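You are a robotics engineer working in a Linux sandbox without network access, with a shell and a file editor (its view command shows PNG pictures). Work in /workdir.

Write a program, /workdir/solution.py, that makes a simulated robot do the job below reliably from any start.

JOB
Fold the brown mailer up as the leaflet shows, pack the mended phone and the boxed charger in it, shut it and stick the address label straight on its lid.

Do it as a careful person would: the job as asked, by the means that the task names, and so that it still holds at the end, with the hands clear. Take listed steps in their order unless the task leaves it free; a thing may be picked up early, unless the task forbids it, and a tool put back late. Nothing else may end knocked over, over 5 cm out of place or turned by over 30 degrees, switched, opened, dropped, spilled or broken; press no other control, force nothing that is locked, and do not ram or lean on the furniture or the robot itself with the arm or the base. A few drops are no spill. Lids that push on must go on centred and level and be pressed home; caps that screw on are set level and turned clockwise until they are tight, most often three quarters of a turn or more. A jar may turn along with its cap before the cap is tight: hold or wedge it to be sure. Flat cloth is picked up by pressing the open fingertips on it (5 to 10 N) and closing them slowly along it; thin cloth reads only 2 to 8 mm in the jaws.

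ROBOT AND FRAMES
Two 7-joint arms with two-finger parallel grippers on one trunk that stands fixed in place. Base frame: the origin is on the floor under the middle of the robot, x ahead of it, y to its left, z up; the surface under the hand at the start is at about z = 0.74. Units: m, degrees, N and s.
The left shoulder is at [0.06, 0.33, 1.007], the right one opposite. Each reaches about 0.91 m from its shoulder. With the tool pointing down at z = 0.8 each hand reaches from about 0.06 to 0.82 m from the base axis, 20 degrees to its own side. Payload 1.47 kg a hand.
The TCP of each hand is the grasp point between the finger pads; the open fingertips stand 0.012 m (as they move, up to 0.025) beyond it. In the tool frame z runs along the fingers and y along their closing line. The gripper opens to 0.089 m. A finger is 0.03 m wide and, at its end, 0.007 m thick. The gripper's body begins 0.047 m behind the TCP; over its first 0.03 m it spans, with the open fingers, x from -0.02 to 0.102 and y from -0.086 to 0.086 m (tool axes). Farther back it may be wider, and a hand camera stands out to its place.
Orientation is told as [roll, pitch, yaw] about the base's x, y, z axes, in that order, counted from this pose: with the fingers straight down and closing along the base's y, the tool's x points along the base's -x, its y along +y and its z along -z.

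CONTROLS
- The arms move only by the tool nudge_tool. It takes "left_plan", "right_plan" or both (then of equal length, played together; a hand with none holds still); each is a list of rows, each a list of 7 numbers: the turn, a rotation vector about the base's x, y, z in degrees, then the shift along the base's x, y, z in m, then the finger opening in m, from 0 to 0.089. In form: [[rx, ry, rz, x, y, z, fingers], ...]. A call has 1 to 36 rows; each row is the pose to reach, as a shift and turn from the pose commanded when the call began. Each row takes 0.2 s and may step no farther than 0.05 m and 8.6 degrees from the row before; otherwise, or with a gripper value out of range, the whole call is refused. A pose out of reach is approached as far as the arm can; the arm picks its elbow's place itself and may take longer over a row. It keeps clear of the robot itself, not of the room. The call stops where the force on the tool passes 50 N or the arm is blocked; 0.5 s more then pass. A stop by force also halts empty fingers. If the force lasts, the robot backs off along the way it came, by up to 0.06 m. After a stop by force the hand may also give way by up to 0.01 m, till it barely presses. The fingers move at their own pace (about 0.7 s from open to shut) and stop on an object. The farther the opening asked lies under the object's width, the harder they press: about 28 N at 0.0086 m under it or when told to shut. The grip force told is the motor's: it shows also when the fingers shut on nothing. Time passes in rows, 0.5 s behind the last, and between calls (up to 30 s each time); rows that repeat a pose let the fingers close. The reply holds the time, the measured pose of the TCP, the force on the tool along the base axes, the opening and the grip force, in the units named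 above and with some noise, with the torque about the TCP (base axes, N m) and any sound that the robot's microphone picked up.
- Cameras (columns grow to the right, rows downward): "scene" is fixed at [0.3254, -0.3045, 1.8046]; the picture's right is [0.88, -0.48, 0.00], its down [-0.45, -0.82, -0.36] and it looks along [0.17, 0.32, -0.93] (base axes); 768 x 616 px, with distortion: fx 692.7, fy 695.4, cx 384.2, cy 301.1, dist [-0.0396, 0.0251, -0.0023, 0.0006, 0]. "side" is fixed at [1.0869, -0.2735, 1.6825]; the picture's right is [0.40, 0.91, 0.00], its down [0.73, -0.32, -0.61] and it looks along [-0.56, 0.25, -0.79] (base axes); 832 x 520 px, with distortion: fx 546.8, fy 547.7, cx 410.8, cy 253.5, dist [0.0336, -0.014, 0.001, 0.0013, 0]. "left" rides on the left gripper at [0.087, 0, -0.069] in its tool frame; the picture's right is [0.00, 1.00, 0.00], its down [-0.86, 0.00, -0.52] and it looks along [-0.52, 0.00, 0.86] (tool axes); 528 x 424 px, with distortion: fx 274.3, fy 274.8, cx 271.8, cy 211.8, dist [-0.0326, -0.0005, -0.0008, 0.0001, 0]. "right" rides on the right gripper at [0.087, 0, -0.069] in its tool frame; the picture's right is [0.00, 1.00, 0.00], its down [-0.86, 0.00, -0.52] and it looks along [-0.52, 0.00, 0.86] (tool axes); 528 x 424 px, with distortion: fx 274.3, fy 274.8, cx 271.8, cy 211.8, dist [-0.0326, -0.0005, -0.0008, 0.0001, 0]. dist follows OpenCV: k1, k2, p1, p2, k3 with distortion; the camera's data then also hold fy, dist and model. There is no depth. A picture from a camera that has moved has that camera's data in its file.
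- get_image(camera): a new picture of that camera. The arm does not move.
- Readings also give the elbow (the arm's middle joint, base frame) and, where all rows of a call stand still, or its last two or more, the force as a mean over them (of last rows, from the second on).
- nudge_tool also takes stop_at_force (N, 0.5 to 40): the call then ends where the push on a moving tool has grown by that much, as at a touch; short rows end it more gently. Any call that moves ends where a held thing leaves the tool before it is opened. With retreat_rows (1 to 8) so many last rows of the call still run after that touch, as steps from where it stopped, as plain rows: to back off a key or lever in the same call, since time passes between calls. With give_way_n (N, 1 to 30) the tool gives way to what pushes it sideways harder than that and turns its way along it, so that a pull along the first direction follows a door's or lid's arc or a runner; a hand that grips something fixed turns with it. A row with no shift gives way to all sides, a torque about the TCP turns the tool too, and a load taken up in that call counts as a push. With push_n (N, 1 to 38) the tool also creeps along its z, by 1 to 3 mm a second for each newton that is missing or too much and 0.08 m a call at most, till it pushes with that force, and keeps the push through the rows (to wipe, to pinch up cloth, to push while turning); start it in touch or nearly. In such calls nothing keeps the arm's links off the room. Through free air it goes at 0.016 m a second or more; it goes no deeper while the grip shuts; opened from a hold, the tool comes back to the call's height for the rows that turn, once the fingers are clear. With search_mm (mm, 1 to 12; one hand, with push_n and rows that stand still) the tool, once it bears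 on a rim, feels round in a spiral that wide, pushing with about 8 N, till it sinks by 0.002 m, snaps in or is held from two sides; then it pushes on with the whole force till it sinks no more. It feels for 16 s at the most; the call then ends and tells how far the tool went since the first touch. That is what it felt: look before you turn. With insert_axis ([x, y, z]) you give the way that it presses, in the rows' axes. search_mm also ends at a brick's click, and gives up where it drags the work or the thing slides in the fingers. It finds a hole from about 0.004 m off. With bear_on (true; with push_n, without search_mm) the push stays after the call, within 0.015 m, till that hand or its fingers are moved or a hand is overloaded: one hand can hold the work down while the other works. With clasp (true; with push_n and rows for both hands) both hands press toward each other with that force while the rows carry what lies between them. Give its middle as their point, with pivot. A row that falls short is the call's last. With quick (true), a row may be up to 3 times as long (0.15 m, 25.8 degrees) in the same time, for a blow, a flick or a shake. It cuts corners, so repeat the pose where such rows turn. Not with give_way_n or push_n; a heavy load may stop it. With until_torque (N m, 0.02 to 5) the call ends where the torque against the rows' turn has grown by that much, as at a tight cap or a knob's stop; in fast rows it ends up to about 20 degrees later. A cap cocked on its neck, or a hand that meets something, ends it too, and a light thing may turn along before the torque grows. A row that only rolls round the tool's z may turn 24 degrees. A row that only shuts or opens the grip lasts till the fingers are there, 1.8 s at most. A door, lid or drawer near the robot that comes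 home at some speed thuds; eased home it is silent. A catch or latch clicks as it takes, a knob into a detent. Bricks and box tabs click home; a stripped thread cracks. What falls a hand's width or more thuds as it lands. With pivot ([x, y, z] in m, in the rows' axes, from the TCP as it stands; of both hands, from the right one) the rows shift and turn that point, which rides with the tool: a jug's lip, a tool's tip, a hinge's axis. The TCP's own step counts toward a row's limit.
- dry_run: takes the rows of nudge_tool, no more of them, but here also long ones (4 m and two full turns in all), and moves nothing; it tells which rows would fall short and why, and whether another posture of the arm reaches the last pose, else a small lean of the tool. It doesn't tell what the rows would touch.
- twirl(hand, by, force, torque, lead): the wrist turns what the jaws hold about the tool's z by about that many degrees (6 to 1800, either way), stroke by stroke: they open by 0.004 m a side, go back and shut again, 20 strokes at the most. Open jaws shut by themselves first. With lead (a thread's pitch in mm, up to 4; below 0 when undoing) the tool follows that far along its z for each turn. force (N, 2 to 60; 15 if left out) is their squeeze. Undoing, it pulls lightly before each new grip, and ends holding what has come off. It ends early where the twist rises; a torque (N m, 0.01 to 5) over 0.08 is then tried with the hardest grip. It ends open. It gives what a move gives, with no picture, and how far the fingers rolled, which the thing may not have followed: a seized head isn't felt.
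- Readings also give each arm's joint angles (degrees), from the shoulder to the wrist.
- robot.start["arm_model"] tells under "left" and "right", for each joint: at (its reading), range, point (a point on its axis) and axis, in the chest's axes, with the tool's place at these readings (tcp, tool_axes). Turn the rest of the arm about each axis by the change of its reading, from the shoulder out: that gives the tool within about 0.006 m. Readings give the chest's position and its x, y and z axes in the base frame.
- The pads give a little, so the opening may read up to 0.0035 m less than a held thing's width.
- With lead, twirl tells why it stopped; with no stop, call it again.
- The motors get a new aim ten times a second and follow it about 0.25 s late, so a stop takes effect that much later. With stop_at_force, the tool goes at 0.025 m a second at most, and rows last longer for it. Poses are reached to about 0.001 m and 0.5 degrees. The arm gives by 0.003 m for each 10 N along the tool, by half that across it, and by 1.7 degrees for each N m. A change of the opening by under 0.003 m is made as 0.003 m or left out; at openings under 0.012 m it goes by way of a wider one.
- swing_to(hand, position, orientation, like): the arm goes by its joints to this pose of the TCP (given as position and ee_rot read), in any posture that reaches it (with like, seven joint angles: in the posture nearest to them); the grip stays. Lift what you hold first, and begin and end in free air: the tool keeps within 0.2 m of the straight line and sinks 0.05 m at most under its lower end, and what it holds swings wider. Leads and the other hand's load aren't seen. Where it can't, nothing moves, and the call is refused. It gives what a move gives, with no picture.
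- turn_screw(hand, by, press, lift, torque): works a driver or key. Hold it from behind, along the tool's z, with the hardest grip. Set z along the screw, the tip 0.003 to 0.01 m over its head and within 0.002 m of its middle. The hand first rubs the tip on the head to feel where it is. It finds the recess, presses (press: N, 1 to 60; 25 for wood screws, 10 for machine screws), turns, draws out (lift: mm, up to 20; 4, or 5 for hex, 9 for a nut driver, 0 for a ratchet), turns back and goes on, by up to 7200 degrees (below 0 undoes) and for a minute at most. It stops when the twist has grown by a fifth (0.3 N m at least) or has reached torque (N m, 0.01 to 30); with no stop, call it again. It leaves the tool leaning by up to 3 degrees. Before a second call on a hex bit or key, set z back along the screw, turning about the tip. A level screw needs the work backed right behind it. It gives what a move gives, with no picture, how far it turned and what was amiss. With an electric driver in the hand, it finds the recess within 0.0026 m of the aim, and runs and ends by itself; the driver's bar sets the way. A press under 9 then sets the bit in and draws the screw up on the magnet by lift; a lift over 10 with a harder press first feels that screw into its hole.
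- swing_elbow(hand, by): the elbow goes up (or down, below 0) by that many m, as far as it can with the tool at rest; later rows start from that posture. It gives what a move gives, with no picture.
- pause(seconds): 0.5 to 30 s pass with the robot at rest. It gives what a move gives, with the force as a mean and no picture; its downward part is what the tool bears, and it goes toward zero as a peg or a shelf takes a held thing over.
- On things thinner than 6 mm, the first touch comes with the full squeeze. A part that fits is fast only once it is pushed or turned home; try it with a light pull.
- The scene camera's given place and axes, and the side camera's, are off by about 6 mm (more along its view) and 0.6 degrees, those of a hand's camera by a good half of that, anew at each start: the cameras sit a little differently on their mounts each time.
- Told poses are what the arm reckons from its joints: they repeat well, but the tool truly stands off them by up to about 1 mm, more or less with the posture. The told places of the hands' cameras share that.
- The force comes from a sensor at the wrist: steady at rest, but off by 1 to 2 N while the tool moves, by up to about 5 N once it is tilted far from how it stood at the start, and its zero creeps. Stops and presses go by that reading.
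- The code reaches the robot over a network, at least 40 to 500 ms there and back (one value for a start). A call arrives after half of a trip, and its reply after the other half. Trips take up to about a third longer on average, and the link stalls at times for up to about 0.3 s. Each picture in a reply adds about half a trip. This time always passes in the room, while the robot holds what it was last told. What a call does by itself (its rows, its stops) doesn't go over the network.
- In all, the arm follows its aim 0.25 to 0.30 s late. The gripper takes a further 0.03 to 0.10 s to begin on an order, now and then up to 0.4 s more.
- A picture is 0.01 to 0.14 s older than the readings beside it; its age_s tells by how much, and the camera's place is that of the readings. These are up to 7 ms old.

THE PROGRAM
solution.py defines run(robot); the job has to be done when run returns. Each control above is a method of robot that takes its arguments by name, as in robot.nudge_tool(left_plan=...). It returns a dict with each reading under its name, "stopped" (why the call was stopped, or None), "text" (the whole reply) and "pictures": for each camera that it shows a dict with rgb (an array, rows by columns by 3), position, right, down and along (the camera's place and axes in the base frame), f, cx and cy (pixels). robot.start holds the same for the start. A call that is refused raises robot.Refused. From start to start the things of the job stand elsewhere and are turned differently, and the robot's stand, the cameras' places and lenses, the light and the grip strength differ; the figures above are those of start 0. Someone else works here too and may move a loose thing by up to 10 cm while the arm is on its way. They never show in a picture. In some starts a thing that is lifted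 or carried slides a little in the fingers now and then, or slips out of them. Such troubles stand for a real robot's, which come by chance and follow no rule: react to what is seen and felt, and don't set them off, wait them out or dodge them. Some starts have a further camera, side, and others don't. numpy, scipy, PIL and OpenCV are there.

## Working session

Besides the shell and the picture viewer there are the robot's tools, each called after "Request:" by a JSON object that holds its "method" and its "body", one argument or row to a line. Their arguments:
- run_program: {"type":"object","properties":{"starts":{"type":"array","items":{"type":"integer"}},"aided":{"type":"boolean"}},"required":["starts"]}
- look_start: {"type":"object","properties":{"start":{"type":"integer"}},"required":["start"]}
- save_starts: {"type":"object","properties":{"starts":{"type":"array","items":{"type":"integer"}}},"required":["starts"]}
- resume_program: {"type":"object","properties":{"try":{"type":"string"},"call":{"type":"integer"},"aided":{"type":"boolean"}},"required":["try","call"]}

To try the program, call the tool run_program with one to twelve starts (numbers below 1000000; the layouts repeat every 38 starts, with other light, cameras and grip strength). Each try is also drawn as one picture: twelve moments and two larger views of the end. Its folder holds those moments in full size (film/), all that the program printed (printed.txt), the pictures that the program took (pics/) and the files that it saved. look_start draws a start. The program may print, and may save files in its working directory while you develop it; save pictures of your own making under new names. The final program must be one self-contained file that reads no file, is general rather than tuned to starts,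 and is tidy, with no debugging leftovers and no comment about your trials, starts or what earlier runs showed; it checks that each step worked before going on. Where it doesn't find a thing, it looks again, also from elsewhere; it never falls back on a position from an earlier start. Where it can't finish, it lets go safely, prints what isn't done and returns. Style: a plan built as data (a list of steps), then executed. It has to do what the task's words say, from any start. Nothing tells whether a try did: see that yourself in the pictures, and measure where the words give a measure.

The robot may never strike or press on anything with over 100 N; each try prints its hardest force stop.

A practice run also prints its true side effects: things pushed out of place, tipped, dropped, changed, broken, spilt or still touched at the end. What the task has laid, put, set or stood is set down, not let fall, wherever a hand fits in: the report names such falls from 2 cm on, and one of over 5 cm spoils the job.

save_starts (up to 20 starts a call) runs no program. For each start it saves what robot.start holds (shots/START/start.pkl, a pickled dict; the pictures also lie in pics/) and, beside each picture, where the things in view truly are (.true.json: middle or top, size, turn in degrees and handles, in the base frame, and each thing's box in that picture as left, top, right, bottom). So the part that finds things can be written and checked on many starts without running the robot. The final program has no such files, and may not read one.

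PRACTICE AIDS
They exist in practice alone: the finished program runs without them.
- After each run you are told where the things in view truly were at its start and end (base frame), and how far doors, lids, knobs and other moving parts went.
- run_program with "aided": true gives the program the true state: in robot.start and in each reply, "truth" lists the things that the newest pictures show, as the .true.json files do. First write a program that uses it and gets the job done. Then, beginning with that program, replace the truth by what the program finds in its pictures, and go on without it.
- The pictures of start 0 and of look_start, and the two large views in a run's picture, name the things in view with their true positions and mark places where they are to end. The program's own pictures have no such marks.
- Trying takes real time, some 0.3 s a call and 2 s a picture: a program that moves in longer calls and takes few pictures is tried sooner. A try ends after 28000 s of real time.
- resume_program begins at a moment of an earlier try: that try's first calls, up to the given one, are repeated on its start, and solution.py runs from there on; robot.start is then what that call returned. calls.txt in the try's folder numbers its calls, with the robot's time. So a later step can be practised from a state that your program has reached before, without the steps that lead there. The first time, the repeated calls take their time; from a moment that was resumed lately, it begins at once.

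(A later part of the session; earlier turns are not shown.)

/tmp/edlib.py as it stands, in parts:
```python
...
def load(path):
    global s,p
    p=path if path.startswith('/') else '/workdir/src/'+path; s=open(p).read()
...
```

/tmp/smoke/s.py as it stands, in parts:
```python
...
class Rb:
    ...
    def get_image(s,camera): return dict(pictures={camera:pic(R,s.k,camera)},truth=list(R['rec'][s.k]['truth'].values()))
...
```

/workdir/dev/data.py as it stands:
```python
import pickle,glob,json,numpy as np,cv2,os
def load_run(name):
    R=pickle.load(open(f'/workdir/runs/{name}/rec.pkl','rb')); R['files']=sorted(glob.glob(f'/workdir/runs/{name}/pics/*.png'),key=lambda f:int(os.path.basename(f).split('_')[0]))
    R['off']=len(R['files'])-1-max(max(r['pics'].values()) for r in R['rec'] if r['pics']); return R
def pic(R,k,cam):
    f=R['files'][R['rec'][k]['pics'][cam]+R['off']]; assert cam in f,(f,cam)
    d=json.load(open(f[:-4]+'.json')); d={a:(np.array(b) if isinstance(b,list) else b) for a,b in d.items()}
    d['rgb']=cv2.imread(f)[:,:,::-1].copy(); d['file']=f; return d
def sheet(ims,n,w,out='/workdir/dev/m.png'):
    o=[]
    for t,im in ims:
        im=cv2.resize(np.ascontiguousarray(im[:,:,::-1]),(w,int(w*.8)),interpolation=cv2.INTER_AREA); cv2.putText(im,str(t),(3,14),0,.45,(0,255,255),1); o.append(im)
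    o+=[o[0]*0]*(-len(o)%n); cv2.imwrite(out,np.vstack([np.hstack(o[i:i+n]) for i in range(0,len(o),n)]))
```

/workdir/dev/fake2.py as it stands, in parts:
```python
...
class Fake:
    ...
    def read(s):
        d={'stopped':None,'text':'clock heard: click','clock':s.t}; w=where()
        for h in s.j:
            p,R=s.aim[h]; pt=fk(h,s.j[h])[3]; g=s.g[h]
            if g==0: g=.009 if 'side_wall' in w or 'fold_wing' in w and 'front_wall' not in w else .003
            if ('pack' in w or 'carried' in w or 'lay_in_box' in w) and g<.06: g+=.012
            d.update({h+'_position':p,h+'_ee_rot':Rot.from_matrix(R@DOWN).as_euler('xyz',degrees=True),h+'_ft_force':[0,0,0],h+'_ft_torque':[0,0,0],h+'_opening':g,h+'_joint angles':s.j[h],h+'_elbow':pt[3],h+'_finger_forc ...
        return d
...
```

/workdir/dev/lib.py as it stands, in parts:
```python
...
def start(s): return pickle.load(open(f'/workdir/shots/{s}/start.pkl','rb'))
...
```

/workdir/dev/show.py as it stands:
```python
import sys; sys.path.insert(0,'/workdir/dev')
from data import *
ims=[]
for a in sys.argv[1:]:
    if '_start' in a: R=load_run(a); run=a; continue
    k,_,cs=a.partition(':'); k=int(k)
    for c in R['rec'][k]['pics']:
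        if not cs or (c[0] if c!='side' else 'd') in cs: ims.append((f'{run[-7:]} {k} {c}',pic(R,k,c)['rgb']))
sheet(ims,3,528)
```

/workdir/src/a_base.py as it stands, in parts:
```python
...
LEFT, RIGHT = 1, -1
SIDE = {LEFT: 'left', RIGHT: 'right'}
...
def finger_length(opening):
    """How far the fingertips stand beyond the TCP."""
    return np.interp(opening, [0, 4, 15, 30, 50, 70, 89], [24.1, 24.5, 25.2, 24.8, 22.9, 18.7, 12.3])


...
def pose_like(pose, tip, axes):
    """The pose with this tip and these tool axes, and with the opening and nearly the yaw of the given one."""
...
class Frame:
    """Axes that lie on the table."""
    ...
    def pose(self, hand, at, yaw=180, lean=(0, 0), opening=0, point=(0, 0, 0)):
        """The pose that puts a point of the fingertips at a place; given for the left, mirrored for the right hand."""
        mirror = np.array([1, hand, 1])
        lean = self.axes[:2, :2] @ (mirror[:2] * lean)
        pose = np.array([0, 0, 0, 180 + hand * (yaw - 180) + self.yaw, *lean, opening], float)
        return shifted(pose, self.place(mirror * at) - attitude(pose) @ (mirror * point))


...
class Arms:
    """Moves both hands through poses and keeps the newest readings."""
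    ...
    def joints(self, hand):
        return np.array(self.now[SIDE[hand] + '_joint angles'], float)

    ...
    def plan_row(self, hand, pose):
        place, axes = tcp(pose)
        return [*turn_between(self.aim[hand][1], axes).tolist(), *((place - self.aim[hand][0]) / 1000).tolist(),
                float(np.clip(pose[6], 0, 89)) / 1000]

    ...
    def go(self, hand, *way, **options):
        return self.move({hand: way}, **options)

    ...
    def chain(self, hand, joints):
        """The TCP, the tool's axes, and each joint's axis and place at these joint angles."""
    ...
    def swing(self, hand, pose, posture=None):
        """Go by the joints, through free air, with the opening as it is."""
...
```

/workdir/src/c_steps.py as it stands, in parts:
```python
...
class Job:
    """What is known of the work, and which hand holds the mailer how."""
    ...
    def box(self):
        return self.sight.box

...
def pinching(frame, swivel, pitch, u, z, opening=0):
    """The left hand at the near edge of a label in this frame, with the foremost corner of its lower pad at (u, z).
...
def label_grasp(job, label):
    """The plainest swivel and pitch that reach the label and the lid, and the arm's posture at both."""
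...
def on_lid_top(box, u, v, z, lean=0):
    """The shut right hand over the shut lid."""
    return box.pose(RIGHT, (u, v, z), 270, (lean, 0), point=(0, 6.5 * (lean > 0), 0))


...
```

View /workdir/runs/087_start68/film.png

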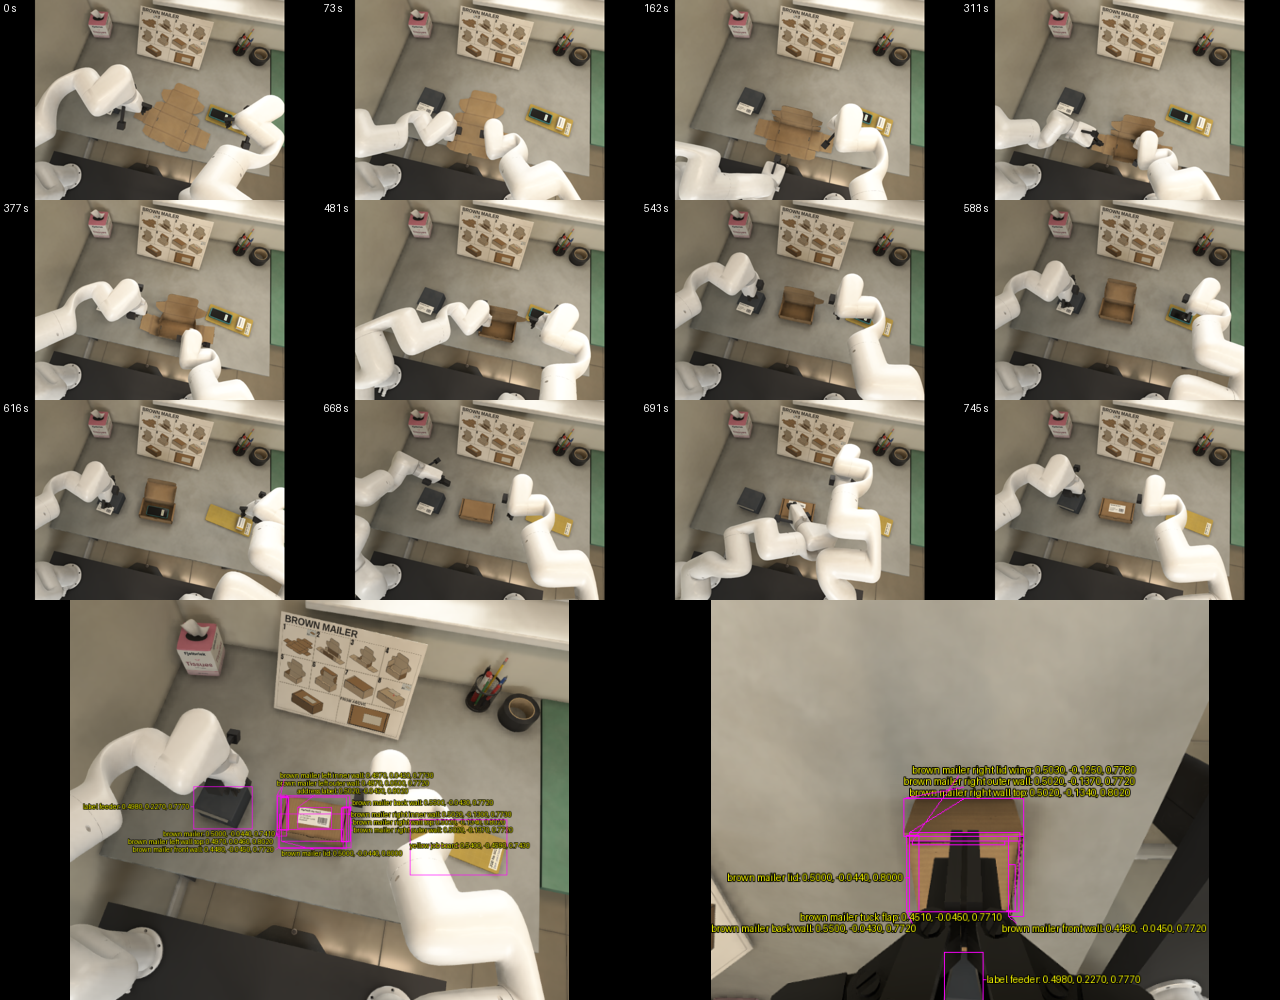

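```bash
cd /workdir; sed -n 18,42p runs/087_start68/calls.txt | cut -c1-250; python3 - <<'EOF'
import pickle,numpy as np
for run,ks in (('087_start68',(4,5,7,8,9)),('086_start43',(4,5,6,7,8)),('087_start81',(4,5,6)),('087_start47',(5,6,7))):
    R=pickle.load(open(f'/workdir/runs/{run}/rec.pkl','rb'))
    for k in ks:
        n=R['rec'][k]['now']; print(run,k,n['left_joint angles'],n['right_joint angles'],n['right_position'],n['right_elbow'])
print(R['start']['arm_model']['right']['range'])
EOF
grep -n -B3 -A3 "passed its limit" runs/086_start43/log.txt | cut -c1-250
```

```text
18 21.7 s get_image
19 35.1 s nudge_tool
20 37.2 s nudge_tool
21 37.3 s get_image
22 37.4 s get_image
23 37.5 s get_image
24 40.4 s nudge_tool
25 40.4 s get_image
26 40.5 s get_image
27 40.6 s get_image
28 42.3 s nudge_tool
29 45.7 s nudge_tool
30 47.1 s nudge_tool
31 49.9 s nudge_tool
32 50.9 s nudge_tool
33 51.8 s nudge_tool
34 53.3 s nudge_tool
35 56.1 s nudge_tool
36 58.3 s nudge_tool
37 60.1 s nudge_tool
38 60.1 s get_image
39 60.2 s get_image
40 60.3 s get_image
41 62.1 s nudge_tool
42 63.2 s nudge_tool
087_start68 4 [25.9, 3.2, 14.0, 115.5, -0.8, 61.5, 130.3] [9.5, -18.0, -4.3, 137.5, -1.4, 60.3, 96.4] [0.4313, -0.2976, 0.9539] [0.0208, -0.3411, 1.302]
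087_start68 5 [33.6, 24.6, 10.7, 112.6, -6.5, 43.4, 132.2] [12.1, -0.6, 2.2, 147.4, 0.0, 33.3, 110.6] [0.4255, -0.2369, 0.8093] [0.1081, -0.318, 1.301]
087_start68 7 [30.9, -6.0, 7.7, 125.7, 0.6, 60.3, 128.0] [12.0, -23.6, -0.1, 142.2, -0.3, 61.3, 102.2] [0.3978, -0.26, 0.9538] [-0.0081, -0.3438, 1.297]
087_start68 8 [33.8, 16.1, 9.9, 125.5, -4.4, 39.0, 133.5] [14.1, -3.3, 6.9, 150.8, 0.9, 32.4, 113.3] [0.3973, -0.2004, 0.809] [0.0919, -0.3152, 1.3028]
087_start68 9 [35.3, 2.3, 9.6, 144.0, -1.0, 33.8, 139.0] [20.2, -6.5, 12.2, 154.2, 2.1, 32.0, 117.0] [0.3518, -0.148, 0.8086] [0.0731, -0.3132, 1.3038]
086_start43 4 [12.7, 3.1, -1.0, 115.4, 0.0, 61.5, 101.8] [21.9, 12.2, 5.5, 104.0, -1.1, 63.8, 117.8] [0.5325, -0.0883, 0.9541] [0.163, -0.2829, 1.2822]
086_start43 5 [17.0, 19.0, 1.4, 120.7, -0.7, 40.4, 109.0] [27.2, 29.2, 5.7, 104.7, -3.8, 46.0, 124.4] [0.5383, -0.0275, 0.8094] [0.226, -0.2389, 1.237]
086_start43 6 [13.2, 0.8, -6.2, 116.6, 0.3, 62.3, 97.7] [20.4, 9.0, 2.8, 106.6, -0.7, 64.4, 112.6] [0.5354, -0.1279, 0.9638] [0.1508, -0.2931, 1.2881]
086_start43 7 [18.4, 2.8, -0.8, 115.8, 0.3, 61.1, 107.5] [20.3, 6.0, 2.7, 112.1, -0.5, 61.9, 113.1] [0.5189, -0.137, 0.9536] [0.1369, -0.299, 1.293]
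086_start43 8 [22.5, 19.8, 1.6, 119.4, -1.0, 40.7, 114.6] [24.6, 23.3, 4.2, 114.1, -2.1, 42.9, 120.1] [0.5236, -0.0769, 0.8089] [0.208, -0.2581, 1.255]
087_start81 4 [11.1, 3.4, 0.8, 115.2, -0.2, 61.4, 101.9] [22.5, 12.5, 4.9, 103.7, -1.1, 64.0, 117.8] [0.5336, -0.0886, 0.9538] [0.1641, -0.2821, 1.282]
087_start81 5 [18.2, 19.2, 0.2, 120.4, -0.4, 40.4, 108.9] [27.5, 29.4, 5.3, 104.5, -3.4, 46.3, 124.4] [0.5385, -0.0283, 0.8085] [0.2259, -0.238, 1.2369]
087_start81 6 [29.1, 20.6, 1.8, 118.3, -0.9, 41.1, 121.2] [21.0, 15.7, 3.3, 125.8, -1.5, 38.6, 115.5] [0.4977, -0.133, 0.8091] [0.1801, -0.2809, 1.275]
087_start47 5 [20.8, 7.9, 4.0, 136.7, -1.2, 35.4, 102.8] [26.9, 11.0, 12.4, 132.7, -4.1, 36.7, 145.2] [0.4066, -0.0455, 0.8091] [0.15, -0.2719, 1.2852]
087_start47 6 [38.4, -2.3, 7.8, 149.4, 0.8, 32.8, 152.0] [17.5, -1.8, 15.7, 148.8, 1.0, 32.9, 106.2] [0.3705, -0.1274, 0.8091] [0.095, -0.304, 1.3011]
087_start47 7 [36.6, -0.2, 5.0, 147.0, -0.2, 33.3, 135.6] [17.8, -3.1, 17.5, 150.3, 1.5, 32.8, 120.1] [0.3571, -0.1218, 0.8091] [0.087, -0.305, 1.302]
[[-175.0, 175.0], [-116.0, 118.0], [-175.0, 175.0], [-3.0, 181.0], [-175.0, 175.0], [-95.0, 178.0], [-175.0, 175.0]]
3-== crease the back wall @18
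4-  4   37s track [crease_back_wall/drag_blank] 352/358  543 72 0.6 e(-0.6 0.4 0.1)  | l -8 160 190 F0 0 -0 o0.0 | r -12 -160 190 F0 -0 0 o0.0
5-  5   40s track [crease_back_wall/drag_blank] 198/198  543 72 0.6 e(-0.6 0.3 0.1)  | l -5 100 45 F0 0 -0 o0.0 | r -5 -99 45 F0 0 -0 o0.0
6:   note[crease_back_wall/drag_blank]: ['stopped in row 11 (left hand): the force on the tool passed its limit at 50 N (the readings are from after the stop); the commanded pose is now the measured one']
7-  6   60s track [let_go] 89/420 405/413  528 23 -0.3 e(0.0 0.3 -0.1)  | l -1 249 200 F0 0 -0 o40.2 | r 8 -151 200 F0 0 0 o40.2
8:   AMISS stopped in row 11 (left hand): the force on the tool passed its limit at 50 N (the readings are from after the stop); the commanded pose is now the measured one
9-== crease the back wall @41
10-  7   64s track [crease_back_wall/drag_blank] 344/350  528 23 -0.3 e(-0.1 0.5 -0.1)  | l -10 160 190 F0 0 -0 o0.0 | r -8 -160 190 F0 0 -0 o0.0
11-  8   66s track [crease_back_wall/drag_blank] 187/187  528 23 -0.3 e(-0.1 0.4 -0.1)  | l -5 100 45 F0 0 -0 o0.0 | r -4 -100 45 F0 0 0 o0.0
```

```bash
cd /workdir; python3 dev/show.py 087_start54 67:sl 087_start81 62:sl 087_start47 69:sl 087_start68 78:slr
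```

```text
(no output)
```

View /workdir/dev/m.png

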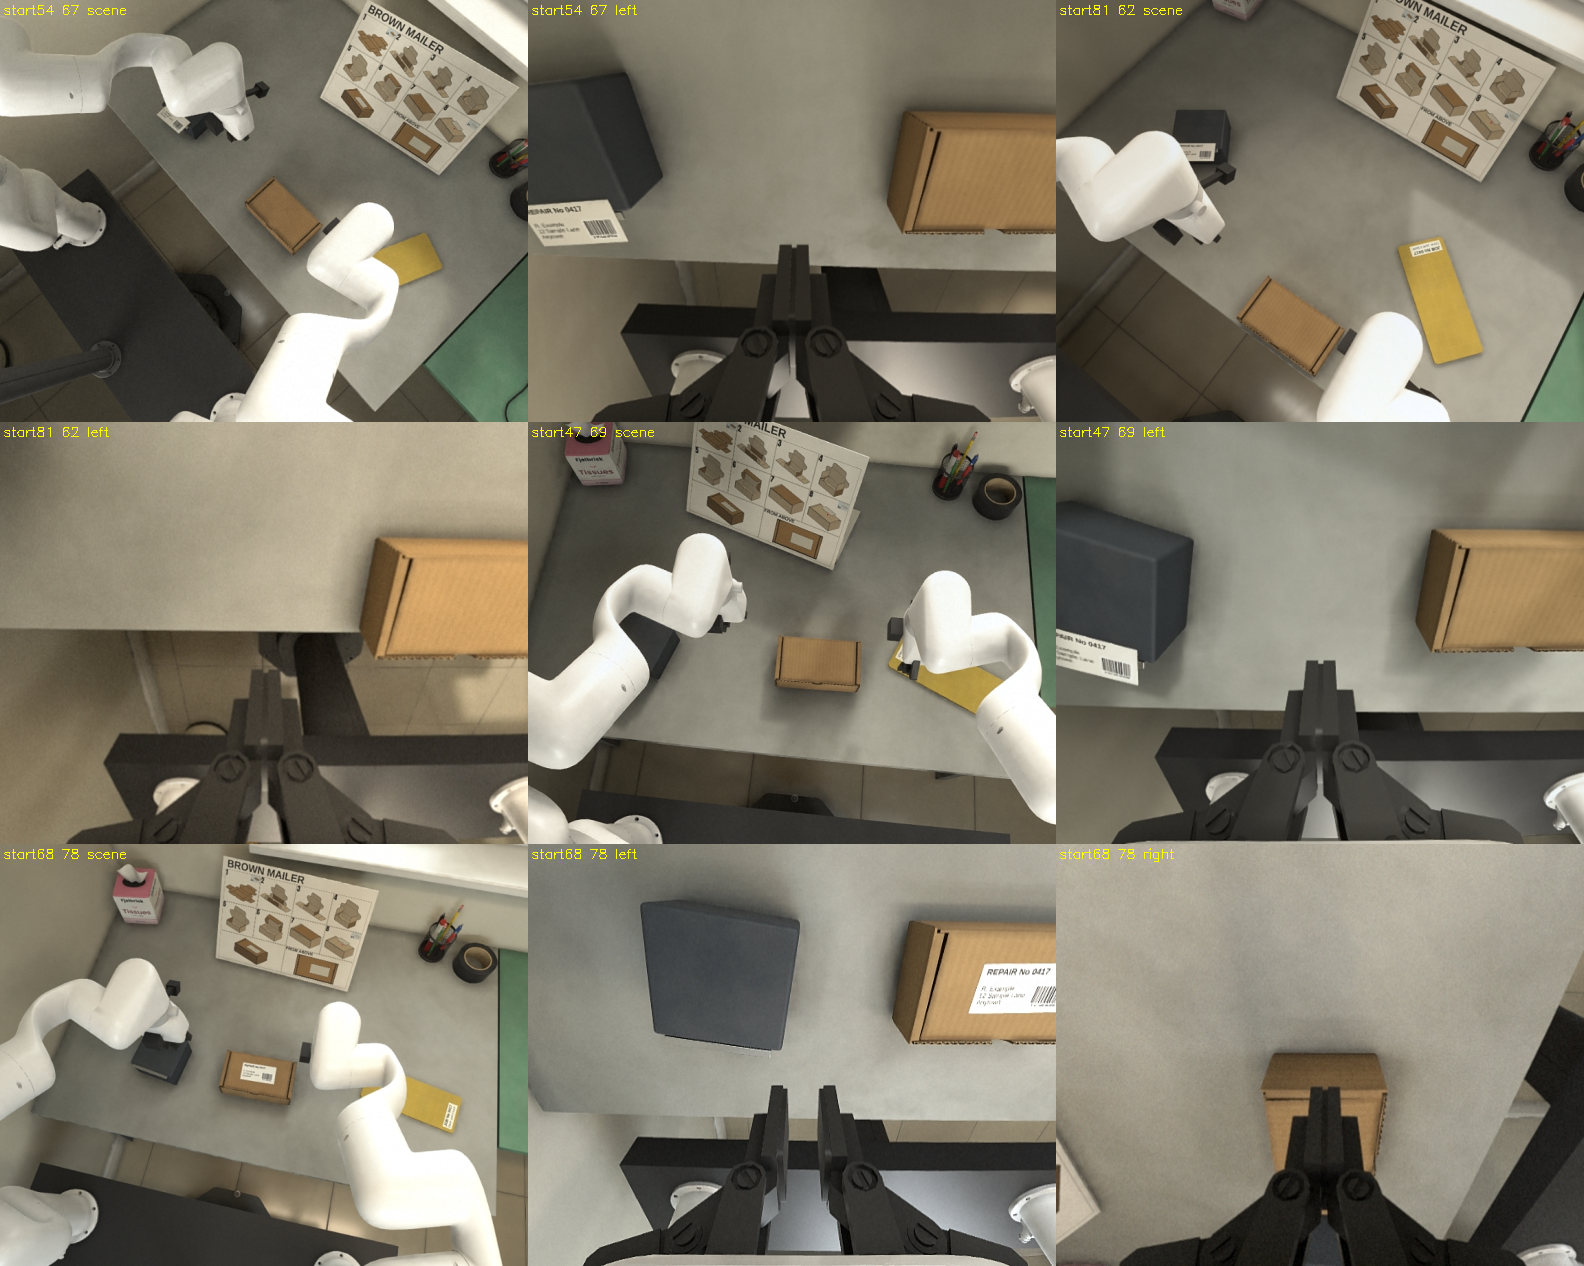

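```bash
cd /workdir; cat > solution.py <<'EOF'
def run(robot):
    print(robot.start['text'][:1500])
    for c in ('right','left'):
        r=robot.get_image(camera=c)
        for t in r.get('truth',[]):
            if 'mailer' in t['name']: print(t['name'],t.get('centre'),t.get('now'),t.get('yaw'),t.get('tilt'))
EOF
```

```text
(no output)
```

Request:
{"method": "resume_program", "body": {
  "try": "087_start68",
  "call": 29,
  "aided": true
}}

```text
start 68: the program ran to its end; ended at 46 s after 2 calls; force stops 1, the hardest at 50 N; side effects: post box is still touched; post box left side is still touched; picture: runs/088_start68/film.png
truly, at the start (base frame, m): brown mailer middle [0.44, -0.139, 0.741], turned -102.0 degrees; mended phone middle [0.551, -0.405, 0.754], turned -11.0 degrees; brown mailer inside top [0.444, -0.14, 0.743], turned -102.0 degrees; boxed charger middle [0.528, -0.52, 0.756], turned -11.0 degrees; address label middle [0.438, 0.235, 0.815], turned -98.0 degrees; brown mailer right inner wall middle [0.399, -0.325, 0.741], turned to -0.0 degrees (shut 90.0, open 0.0); yellow job board middle [0.54, -0.459, 0.743], turned -11.0 degrees; brown mailer right wall top middle [0.406, -0.293, 0.741], turned to -0.0 degrees (shut 90.0, open 0.0); brown mailer right outer wall middle [0.413, -0.26, 0.741], turned to -0.0 degrees (shut 90.0, open 0.0); brown mailer right back ear middle [0.495, -0.266, 0.741], turned to 0.0 degrees (shut 90.0, open 0.0); brown mailer right lid wing middle [0.576, -0.276, 0.741], turned to 0.0 degrees (shut 90.0, open 0.0); brown mailer right front ear middle [0.337, -0.232, 0.741], turned to -0.0 degrees (shut 90.0, open 0.0); brown mailer left front ear middle [0.386, -0.012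, 0.741], turned to -0.0 degrees (shut 90.0, open 0.0); brown mailer left wall top middle [0.474, 0.015, 0.741], turned to -0.0 degrees (shut 90.0, open 0.0); brown mailer left outer wall middle [0.467, -0.018, 0.741], turned to -0.0 degrees (shut 90.0, open 0.0); brown mailer left inner wall middle [0.481, 0.047, 0.741], turned to -0.0 degrees (shut 90.0, open 0.0)
truly, at the end (base frame, m): brown mailer middle [0.409, -0.101, 0.741], turned -96.0 degrees; mended phone middle [0.551, -0.405, 0.754], turned -11.0 degrees; brown mailer inside top [0.413, -0.102, 0.743], turned -96.0 degrees; boxed charger middle [0.528, -0.52, 0.756], turned -11.0 degrees; address label middle [0.438, 0.235, 0.815], turned -98.0 degrees; brown mailer right outer wall middle [0.396, -0.225, 0.742], turned to 0.0 degrees (shut 90.0, open 0.0); brown mailer left outer wall middle [0.423, 0.022, 0.741], turned to -0.0 degrees (shut 90.0, open 0.0); brown mailer left front ear middle [0.341, 0.019, 0.742], turned to 0.0 degrees (shut 90.0, open 0.0); brown mailer left wall top middle [0.426, 0.055, 0.742], turned to 0.2 degrees (shut 90.0, open 0.0); brown mailer right wall top middle [0.392, -0.258, 0.742], turned to 0.1 degrees (shut 90.0, open 0.0); brown mailer right front ear middle [0.317, -0.204, 0.742], turned to 0.1 degrees (shut 90.0, open 0.0); brown mailer right back ear middle [0.477, -0.222, 0.742], turned to 0.1 degrees (shut 90.0, open 0.0); brown mailer left inner wall middle [0.43, 0.088, 0.742], turned to 0.0 degrees (shut 90.0, open 0.0); brown mailer right inner wall middle [0.388, -0.291, 0.742], turned to 0.0 degrees (shut 90.0, open 0.0); brown mailer left back ear middle [0.502, 0.002, 0.742], turned to 0.0 degrees (shut 90.0, open 0.0); brown mailer front wall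 middle [0.328, -0.093, 0.742], turned to 0.1 degrees (shut 90.0, open 0.0)
truly, parts that move: brown mailer right inner wall turns from 90 (shut) to 0 (open) degrees: -0 at the start, -0 to -0 on the way, 0 at the end; brown mailer right wall top turns from 90 (shut) to 0 (open) degrees: -0 at the start, -0 to 0.1 on the way, 0.1 at the end; brown mailer right outer wall turns from 90 (shut) to 0 (open) degrees: -0 at the start, -0 to -0 on the way, 0 at the end; brown mailer right back ear turns from 90 (shut) to 0 (open) degrees: 0 at the start, 0 to 0.1 on the way, 0.1 at the end; brown mailer right lid wing turns from 90 (shut) to 0 (open) degrees: 0 at the start, 0 to 0 on the way, 0 at the end; brown mailer right front ear turns from 90 (shut) to 0 (open) degrees: -0 at the start, -0 to 0.1 on the way, 0.1 at the end; brown mailer left front ear turns from 90 (shut) to 0 (open) degrees: -0 at the start, -0 to -0 on the way, 0 at the end; brown mailer left wall top turns from 90 (shut) to 0 (open) degrees: -0 at the start, -0 to 0.2 on the way, 0.2 at the end
ft_ft_torque: [0.04, 0.01, 0.01]
left_opening: 0.0
left_finger_force: 23.1
left_joint angles: [35.5, 18.9, 8.6, 130.6, -6.1, 30.3, 139.7]
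left_elbow: [0.172, 0.24, 1.2679]
right_position: [0.3943, -0.192, 0.7674]
right_ee_rot: [-0.3, 0.2, 90.6]
right_ft_force: [-0.4, 0.3, 0.7]
right_ft_torque: [0.0, -0.02, 0.0]
right_opening: 0.0
right_finger_force: 20.7
right_joint angles: [16.5, 4.4, 5.8, 151.6, -1.8, 23.8, 113.4]
right_elbow: [0.1299, -0.3039, 1.2951]
left joints allow a turn about the tool's z of: [350.0, -80.0]
right joints allow a turn about the tool's z of: [60.0, -290.0]
chest position: [-0.0002, 0.0001, 1.0068]
chest axes: [[1.0, 0.0, 0.0001], [0.0, 1.0, 0.0], [-0.0001, 0.0, 1.0]]
stops so far: 1, the hardest at 50 N
stopped in row 14 (right hand): the force on the tool passed its limit at 50 N (the readings are from after the stop); the commanded pose is now the measured one
brown mailer [0.409, -0.101, 0.742] None -96.0 0
brown mailer inside None None -96.0 None
brown mailer right outer wall [0.396, -0.225, 0.742] 0.0 None None
brown mailer left outer wall [0.423, 0.022, 0.741] -0.0 None None
brown mailer left front ear [0.341, 0.019, 0.742] 0.0 None None
brown mailer left wall top [0.426, 0.055, 0.742] 0.2 None None
brown mailer right wall top [0.392, -0.258, 0.742] 0.1 None None
brown mailer right front ear [0.317, -0.204, 0.742] 0.1 None None
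brown mailer right back ear [0.477, -0.222, 0.742] 0.1 None None
brown mailer left inner wall [0.43, 0.088, 0.742] 0.0 None None
brown mailer right inner wall [0.388, -0.291, 0.742] 0.0 None None
brown mailer left back ear [0.502, 0.002, 0.742] 0.0 None None
brown mailer front wall [0.328, -0.093, 0.742] 0.1 None None
brown mailer [0.409, -0.101, 0.741] None -96.0 0
brown mailer inside None None -96.0 None
brown mailer right outer wall [0.396, -0.225, 0.742] 0.0 None None
brown mailer left outer wall [0.423, 0.022, 0.741] -0.0 None None
brown mailer left front ear [0.341, 0.019, 0.742] 0.0 None None
brown mailer left wall top [0.426, 0.055, 0.742] 0.2 None None
brown mailer right wall top [0.392, -0.258, 0.742] 0.1 None None
brown mailer right front ear [0.317, -0.204, 0.742] 0.1 None None
brown mailer right back ear [0.477, -0.222, 0.742] 0.1 None None
brown mailer left inner wall [0.43, 0.088, 0.742] 0.0 None None
brown mailer right inner wall [0.388, -0.291, 0.742] 0.0 None None
brown mailer left back ear [0.502, 0.002, 0.742] 0.0 None None
brown mailer front wall [0.328, -0.093, 0.742] 0.1 None None
```

```bash
cd /workdir; cat > /tmp/sw.py <<'EOF'
import pickle,numpy as np,sys
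exec(open('/workdir/src/a_base.py').read())
R=pickle.load(open('/workdir/runs/087_start47/rec.pkl','rb'))
class Rb: start=R['start']
A=Arms(Rb)
def dev(a,b):
    P=np.array([A.chain(LEFT,j)[0] for j in np.linspace(a,b,21)]); d=P[-1]-P[0]; t=np.clip((P-P[0])@d/(d@d),0,1)
    return 'dev %.0f sink %.0f'%(np.linalg.norm(P-P[0]-t[:,None]*d,axis=1).max(),min(P[0,2],P[-1,2])-P[:,2].min()), P[::4].round()
j=R['rec'][72]['now']['left_joint angles']; print(j,R['rec'][72]['now']['right_joint angles'],R['rec'][72]['now']['right_position'])
print(*dev(np.array(j),np.array([64,16,0,131,86,-38,53.])))
for run,k0,k1,k2 in (('087_start68',71,73,74),('086_start43',61,63,64),('087_start47',69,70,70)):
    Q=pickle.load(open(f'/workdir/runs/{run}/rec.pkl','rb')); J=[np.array(Q['rec'][k]['now']['left_joint angles']) for k in (k0,k1,k2)]; print(run,*J); print(dev(J[0],J[1])[0]); print(dev(J[1],J[2])[0])
EOF
python3 /tmp/sw.py 2>&1 | grep -v Warn; cat dev/kin.py | head -40
```

```text
  P=np.array([A.chain(LEFT,j)[0] for j in np.linspace(a,b,21)]); d=P[-1]-P[0]; t=np.clip((P-P[0])@d/(d@d),0,1)
[-44.7, -30.6, -0.1, 164.6, 66.5, 54.9, -22.8] [38.0, 29.7, -34.3, 85.5, 17.0, 90.2, 89.9] [0.5558, -0.2118, 0.9354]
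dev 121 sink 15 [[375. 438. 917.]
 [442. 405. 907.]
 [501. 337. 900.]
 [533. 236. 898.]
 [522. 116. 902.]
 [458.  -5. 913.]]
087_start68 [ 2.420e+01  3.500e+00 -3.100e+00  1.151e+02  1.000e-01  6.140e+01
  2.260e+01] [ 43.2   1.1  16.7 162.   99.8 -57.7  47. ] [ 62.3  56.1   2.5  64.6 123.1 -83.2   9.9]
dev 146 sink 24
dev 30 sink 0
086_start43 [ 20.7   3.2  -2.  115.3   0.   61.3  20.1] [ 21.4  22.   -1.6 119.   96.5 -38.8  34.8] [ 62.5  24.9   1.6 114.7 103.5 -46.6  35.1]
dev 153 sink 0
dev 37 sink 0
087_start47 [ 21.    0.8  -1.9 118.1  -0.2  61.1  20.5] [-34.8 -37.3  -0.6 165.9  53.8  48.8  -3.3] [-34.8 -37.3  -0.6 165.9  53.8  48.8  -3.3]
dev 16 sink 0
dev nan sink 0
import sys; sys.path.insert(0,'/workdir/dev')
from lib import *
from scipy.spatial.transform import Rotation as Rot
AM=start(5)['arm_model']
def fk(h,q):
    m=AM[h]; R=np.eye(3); t=np.zeros(3); ax=[];pt=[]
    for i in range(7):
        a=np.array(m['axis'][i]); a/=np.linalg.norm(a); p=np.array(m['point'][i])
        ax.append(R@a); pt.append(R@p+t)
        Ri=Rot.from_rotvec(a*np.radians(q[i]-m['at'][i])).as_matrix(); t=R@(p-Ri@p)+t; R=R@Ri
    o=np.array([0,0,1.007])
    return R@np.array(m['tcp'])+t+o,R@np.array(m['tool_axes']).T,np.array(ax),np.array(pt)+o
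RANGE=np.array(AM['left']['range'])
def ik(h,p,R,q,it=60):
    q=np.array(q,float)
    for _ in range(it):
        pp,RR,ax,pt=fk(h,q); e=np.r_[p-pp,0.2*Rot.from_matrix(R@RR.T).as_rotvec()]
        if np.abs(e).max()<2e-4: break
        J=np.vstack([np.cross(ax,pp-pt).T,0.2*ax.T])
        w=np.clip((RANGE[:,1]-q)*(q-RANGE[:,0])/1500,0.02,1); Jw=J*w
        d=w*(Jw.T@np.linalg.solve(Jw@Jw.T+1e-4*np.eye(6),e)); d*=min(1,0.3/np.abs(d).max())
        q=np.clip(q+np.degrees(d),RANGE[:,0],RANGE[:,1])
    return q,np.linalg.norm(e)
def best(h,p,R,n=6):
    sg=1 if h=='left' else -1; out=[]
    az=np.degrees(np.arctan2(p[1]-0.33*sg,p[0]-0.06))*(-sg)
    for j7 in(0,-120,120):
        q,e=ik(h,p,R,[az,20,0,70,0,50,j7]); out.append((round(e,3),np.abs(q[[2,4,6]]).max(),q))
    out.sort(key=lambda x:x[:2]); return out[0][2],out[0][0]
```

```bash
cd /workdir; cat src/a_base.py src/b_shape.py src/b_sight.py src/c_steps.py > solution.py; cat >> solution.py <<'EOF'

def run(robot):
    job=Job(robot); arms=job.arms; job.sight.box=box=Frame(490,-24,1.0); label=Frame(431,403,-18)
    for h in SIDE: arms.swing(h,box.pose(h,(20,200,190),180))
    arms.swing(RIGHT,on_lid_top(box,60,190,170,20)); print(arms.joints(RIGHT))
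    swivel,pitch,pick,lay=label_grasp(job,label); print(swivel,pitch,pick.round(),lay.round())
    arms.swing(LEFT,pinching(label,swivel,pitch,-45,160),pick); print(arms.joints(LEFT))
    def to(j):
        p,a=arms.chain(LEFT,j)[:2]; pose=pose_like(arms.pose[LEFT],p+a[:,2]*finger_length(arms.pose[LEFT][6]),a)
        try: arms.swing(LEFT,pose,j); print('ok',j.round(),arms.joints(LEFT),arms.now['left_elbow'])
        except robot.Refused as e: print('refused',j.round(),e)
    to(lay); j0=arms.joints(LEFT)
    for t in (.25,.5,.75,.9,1): to(j0+(lay-j0)*t)
    print(robot.dry_run(left_plan=[arms.plan_row(LEFT,pinching(box,swivel,40,-10,160))])['text'][-400:])
    for c in ('scene','side'):
        try: robot.get_image(camera=c)
        except robot.Refused: pass
EOF
```

```text
(no output)
```

Request:
{"method": "run_program", "body": {
  "starts": [47],
  "aided": true
}}

```text
start 47: the program ran to its end; ended at 21 s after 13 calls; force stops 0; side effects: none; picture: runs/089_start47/film.png
truly, at the start (base frame, m): brown mailer middle [0.434, 0.051, 0.741], turned -116.0 degrees; mended phone middle [0.481, -0.378, 0.754], turned 155.0 degrees; brown mailer inside top [0.438, 0.049, 0.743], turned -116.0 degrees; boxed charger middle [0.53, -0.271, 0.756], turned 155.0 degrees; address label middle [0.431, 0.402, 0.815], turned -108.0 degrees; yellow job board middle [0.504, -0.328, 0.743], turned 155.0 degrees; brown mailer left front ear middle [0.41, 0.187, 0.741], turned to -0.0 degrees (shut 90.0, open 0.0); brown mailer right lid wing middle [0.535, -0.114, 0.741], turned to 0.0 degrees (shut 90.0, open 0.0); brown mailer right back ear middle [0.458, -0.085, 0.741], turned to 0.0 degrees (shut 90.0, open 0.0); brown mailer left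 outer wall middle [0.488, 0.163, 0.741], turned to -0.0 degrees (shut 90.0, open 0.0); brown mailer right inner wall middle [0.351, -0.121, 0.741], turned to -0.0 degrees (shut 90.0, open 0.0); brown mailer left wall top middle [0.502, 0.193, 0.741], turned to -0.0 degrees (shut 90.0, open 0.0); brown mailer right wall top middle [0.366, -0.091, 0.741], turned to -0.0 degrees (shut 90.0, open 0.0); brown mailer left inner wall middle [0.517, 0.223, 0.741], turned to -0.0 degrees (shut 90.0, open 0.0); brown mailer front wall middle [0.36, 0.086, 0.741], turned to 0.0 degrees (shut 90.0, open 0.0); brown mailer right outer wall middle [0.38, -0.061, 0.741], turned to -0.0 degrees (shut 90.0, open 0.0)
truly, at the end (base frame, m): brown mailer middle [0.434, 0.051, 0.741], turned -116.0 degrees; mended phone middle [0.481, -0.378, 0.754], turned 155.0 degrees; brown mailer inside top [0.438, 0.049, 0.743], turned -116.0 degrees; boxed charger middle [0.53, -0.271, 0.756], turned 155.0 degrees; address label middle [0.431, 0.402, 0.815], turned -108.0 degrees; brown mailer back wall middle [0.508, 0.015, 0.741], turned to -0.0 degrees (shut 90.0, open 0.0); brown mailer right back ear middle [0.458, -0.085, 0.741], turned to 0.0 degrees (shut 90.0, open 0.0); brown mailer right outer wall middle [0.38, -0.061, 0.741], turned to -0.0 degrees (shut 90.0, open 0.0); brown mailer right lid wing middle [0.535, -0.114, 0.741], turned to 0.0 degrees (shut 90.0, open 0.0); brown mailer lid middle [0.58, -0.02, 0.741], turned to -0.0 degrees (shut 90.0, open 0.0); brown mailer right wall top middle [0.366, -0.091, 0.741], turned to -0.0 degrees (shut 90.0, open 0.0); yellow job board middle [0.504, -0.328, 0.743], turned 155.0 degrees; brown mailer front wall middle [0.36, 0.086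, 0.741], turned to 0.0 degrees (shut 90.0, open 0.0); brown mailer right front ear middle [0.313, -0.016, 0.741], turned to -0.0 degrees (shut 90.0, open 0.0); brown mailer right inner wall middle [0.351, -0.121, 0.741], turned to -0.0 degrees (shut 90.0, open 0.0); brown mailer left back ear middle [0.555, 0.117, 0.741], turned to 0.0 degrees (shut 90.0, open 0.0)
truly, parts that move: brown mailer left front ear turns from 90 (shut) to 0 (open) degrees: -0 at the start, -0 to -0 on the way, -0 at the end; brown mailer right lid wing turns from 90 (shut) to 0 (open) degrees: 0 at the start, 0 to 0 on the way, 0 at the end; brown mailer right back ear turns from 90 (shut) to 0 (open) degrees: 0 at the start, 0 to 0 on the way, 0 at the end; brown mailer left outer wall turns from 90 (shut) to 0 (open) degrees: -0 at the start, -0 to -0 on the way, -0 at the end; brown mailer right inner wall turns from 90 (shut) to 0 (open) degrees: -0 at the start, -0 to -0 on the way, -0 at the end; brown mailer left wall top turns from 90 (shut) to 0 (open) degrees: -0 at the start, -0 to -0 on the way, -0 at the end; brown mailer right wall top turns from 90 (shut) to 0 (open) degrees: -0 at the start, -0 to -0 on the way, -0 at the end; brown mailer left inner wall turns from 90 (shut) to 0 (open) degrees: -0 at the start, -0 to -0 on the way, -0 at the end
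[12.3 25.3 -0.8 88.7  3.9 85.8 99.4]
-10 40 [-45. -31.   0. 165.  67.  54. -23.] [ 64.  16.   0. 131.  85. -38.  53.]
[-41.2 -28.7  -0.9 164.7  69.1  52.  -24.2]
ok [ 64.  16.   0. 131.  85. -38.  53.] [ 62.3  16.    1.7 130.7  85.1 -38.   53.4] [0.12, 0.2131, 1.2739]
ok [ 63.  16.   1. 131.  85. -38.  53.] [ 62.2  15.9   1.7 130.8  84.9 -37.9  53.4] [0.1189, 0.2138, 1.274]
ok [ 63.  16.   1. 131.  85. -38.  53.] [ 62.2  15.9   1.7 130.8  85.  -37.9  53.4] [0.1189, 0.2138, 1.274]
ok [ 63.  16.   0. 131.  85. -38.  53.] [ 62.2  15.9   1.7 130.8  85.  -37.9  53.4] [0.1189, 0.2138, 1.274]
ok [ 64.  16.   0. 131.  85. -38.  53.] [ 62.2  15.9   1.7 130.8  85.  -37.9  53.4] [0.1189, 0.2138, 1.274]
ok [ 64.  16.   0. 131.  85. -38.  53.] [ 62.2  15.9   1.7 130.8  85.  -37.9  53.4] [0.1189, 0.2138, 1.274]
every row is in reach
```

```bash
cd /workdir; cat src/a_base.py src/b_shape.py src/b_sight.py src/c_steps.py > solution.py; cat >> solution.py <<'EOF'

def run(robot):
    job=Job(robot); arms=job.arms; job.sight.box=box=Frame(489.3,-23.2,1.4); label=Frame(430,403,-18)
    for h in SIDE: arms.swing(h,box.pose(h,(20,200,190),180))
    def to(j,h=LEFT):
        j=np.array(j,float); p,a=arms.chain(h,j)[:2]; pose=pose_like(arms.pose[h],p+a[:,2]*finger_length(arms.pose[h][6]),a)
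        try: arms.swing(h,pose,j); print('ok',j.round(),arms.joints(h),arms.now[SIDE[h]+'_elbow']); return True
        except robot.Refused as e: print('refused',j.round(),e)
    to([38.0, 29.7, -34.3, 85.5, 17.0, 90.2, 89.9],RIGHT)
    swivel,pitch,pick,lay=label_grasp(job,label); print(swivel,pitch,pick.round(),lay.round())
    arms.swing(LEFT,pinching(label,swivel,pitch,-45,160),pick); print(arms.joints(LEFT))
    at = partial(pinching, label, swivel, pitch)
    arms.go(LEFT, at(-50, 100, 0), at(-14, 120, 0),at(-45, 160)); print(arms.joints(LEFT))
    to([-44.7, -30.6, -0.1, 164.6, 66.5, 54.9, -22.8]); j0=arms.joints(LEFT)
    if not to(lay):
        for t in (.5,.25,.1,.5,.75,.9,1): to(j0+(lay-j0)*t)
    print('right arm plain'); to(pick); to([12.3,25.3,-0.8,88.7,3.9,85.8,99.4],RIGHT); to(lay)
    for c in ('scene','side'):
        try: robot.get_image(camera=c)
        except robot.Refused: pass
EOF
```

```text
(no output)
```

Request:
{"method": "run_program", "body": {
  "starts": [47],
  "aided": true
}}

```text
start 47: the program ran to its end; ended at 26 s after 12 calls; force stops 0; side effects: none; picture: runs/090_start47/film.png
truly, at the start (base frame, m): brown mailer middle [0.434, 0.051, 0.741], turned -116.0 degrees; mended phone middle [0.481, -0.378, 0.754], turned 155.0 degrees; brown mailer inside top [0.438, 0.049, 0.743], turned -116.0 degrees; boxed charger middle [0.53, -0.271, 0.756], turned 155.0 degrees; address label middle [0.431, 0.402, 0.815], turned -108.0 degrees; yellow job board middle [0.504, -0.328, 0.743], turned 155.0 degrees; brown mailer left front ear middle [0.41, 0.187, 0.741], turned to -0.0 degrees (shut 90.0, open 0.0); brown mailer right lid wing middle [0.535, -0.114, 0.741], turned to 0.0 degrees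 (shut 90.0, open 0.0); brown mailer right back ear middle [0.458, -0.085, 0.741], turned to 0.0 degrees (shut 90.0, open 0.0); brown mailer left outer wall middle [0.488, 0.163, 0.741], turned to -0.0 degrees (shut 90.0, open 0.0); brown mailer right inner wall middle [0.351, -0.121, 0.741], turned to -0.0 degrees (shut 90.0, open 0.0); brown mailer left wall top middle [0.502, 0.193, 0.741], turned to -0.0 degrees (shut 90.0, open 0.0); brown mailer right wall top middle [0.366, -0.091, 0.741], turned to -0.0 degrees (shut 90.0, open 0.0); brown mailer left inner wall middle [0.517, 0.223, 0.741], turned to -0.0 degrees (shut 90.0, open 0.0); brown mailer front wall middle [0.36, 0.086, 0.741], turned to 0.0 degrees (shut 90.0, open 0.0); brown mailer right outer wall middle [0.38, -0.061, 0.741], turned to -0.0 degrees (shut 90.0, open 0.0)
truly, at the end (base frame, m): brown mailer middle [0.434, 0.051, 0.741], turned -116.0 degrees; mended phone middle [0.481, -0.378, 0.754], turned 155.0 degrees; brown mailer inside top [0.438, 0.049, 0.743], turned -116.0 degrees; boxed charger middle [0.53, -0.271, 0.756], turned 155.0 degrees; address label middle [0.431, 0.402, 0.815], turned -108.0 degrees; brown mailer back wall middle [0.508, 0.015, 0.741], turned to -0.0 degrees (shut 90.0, open 0.0); brown mailer right back ear middle [0.458, -0.085, 0.741], turned to 0.0 degrees (shut 90.0, open 0.0); brown mailer right outer wall middle [0.38, -0.061, 0.741], turned to -0.0 degrees (shut 90.0, open 0.0); brown mailer right lid wing middle [0.535, -0.114, 0.741], turned to 0.0 degrees (shut 90.0, open 0.0); brown mailer lid middle [0.58, -0.02, 0.741], turned to -0.0 degrees (shut 90.0, open 0.0); brown mailer right wall top middle [0.366, -0.091, 0.741], turned to -0.0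 degrees (shut 90.0, open 0.0); yellow job board middle [0.504, -0.328, 0.743], turned 155.0 degrees; brown mailer front wall middle [0.36, 0.086, 0.741], turned to 0.0 degrees (shut 90.0, open 0.0); brown mailer right front ear middle [0.313, -0.016, 0.741], turned to -0.0 degrees (shut 90.0, open 0.0); brown mailer right inner wall middle [0.351, -0.121, 0.741], turned to -0.0 degrees (shut 90.0, open 0.0); brown mailer left back ear middle [0.555, 0.117, 0.741], turned to 0.0 degrees (shut 90.0, open 0.0)
truly, parts that move: brown mailer left front ear turns from 90 (shut) to 0 (open) degrees: -0 at the start, -0 to -0 on the way, -0 at the end; brown mailer right lid wing turns from 90 (shut) to 0 (open) degrees: 0 at the start, 0 to 0 on the way, 0 at the end; brown mailer right back ear turns from 90 (shut) to 0 (open) degrees: 0 at the start, 0 to 0 on the way, 0 at the end; brown mailer left outer wall turns from 90 (shut) to 0 (open) degrees: -0 at the start, -0 to -0 on the way, -0 at the end; brown mailer right inner wall turns from 90 (shut) to 0 (open) degrees: -0 at the start, -0 to -0 on the way, -0 at the end; brown mailer left wall top turns from 90 (shut) to 0 (open) degrees: -0 at the start, -0 to -0 on the way, -0 at the end; brown mailer right wall top turns from 90 (shut) to 0 (open) degrees: -0 at the start, -0 to -0 on the way, -0 at the end; brown mailer left inner wall turns from 90 (shut) to 0 (open) degrees: -0 at the start, -0 to -0 on the way, -0 at the end
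ok [ 38.  30. -34.  86.  17.  90.  90.] [ 36.6  29.3 -32.5  85.4  16.2  90.   90.4] [0.2229, -0.2442, 1.241]
-10 40 [-45. -31.   0. 165.  67.  55. -23.] [ 64.  16.   0. 130.  86. -38.  53.]
[-43.7 -28.9   1.5 164.8  70.   53.  -24.6]
[-43.8 -31.2  -1.  165.2  66.4  54.3 -22.9]
ok [-45. -31.  -0. 165.  66.  55. -23.] [-45.3 -30.9   0.5 164.7  66.8  55.1 -23.1] [-0.014, 0.255, 1.285]
ok [ 64.  16.   0. 130.  86. -38.  53.] [ 61.6  16.2   2.7 130.   86.4 -38.8  52. ] [0.1209, 0.212, 1.2742]
right arm plain
ok [-45. -31.   0. 165.  67.  55. -23.] [-45.1 -31.    0.4 165.   66.8  54.8 -22.8] [-0.015, 0.2551, 1.2848]
ok [12. 25. -1. 89.  4. 86. 99.] [12.4 25.4 -1.  88.5  4.1 86.  99.2] [0.2291, -0.2941, 1.2491]
ok [ 64.  16.   0. 130.  86. -38.  53.] [ 62.2  16.3   2.1 130.2  85.9 -38.8  52.8] [0.1199, 0.212, 1.274]
```

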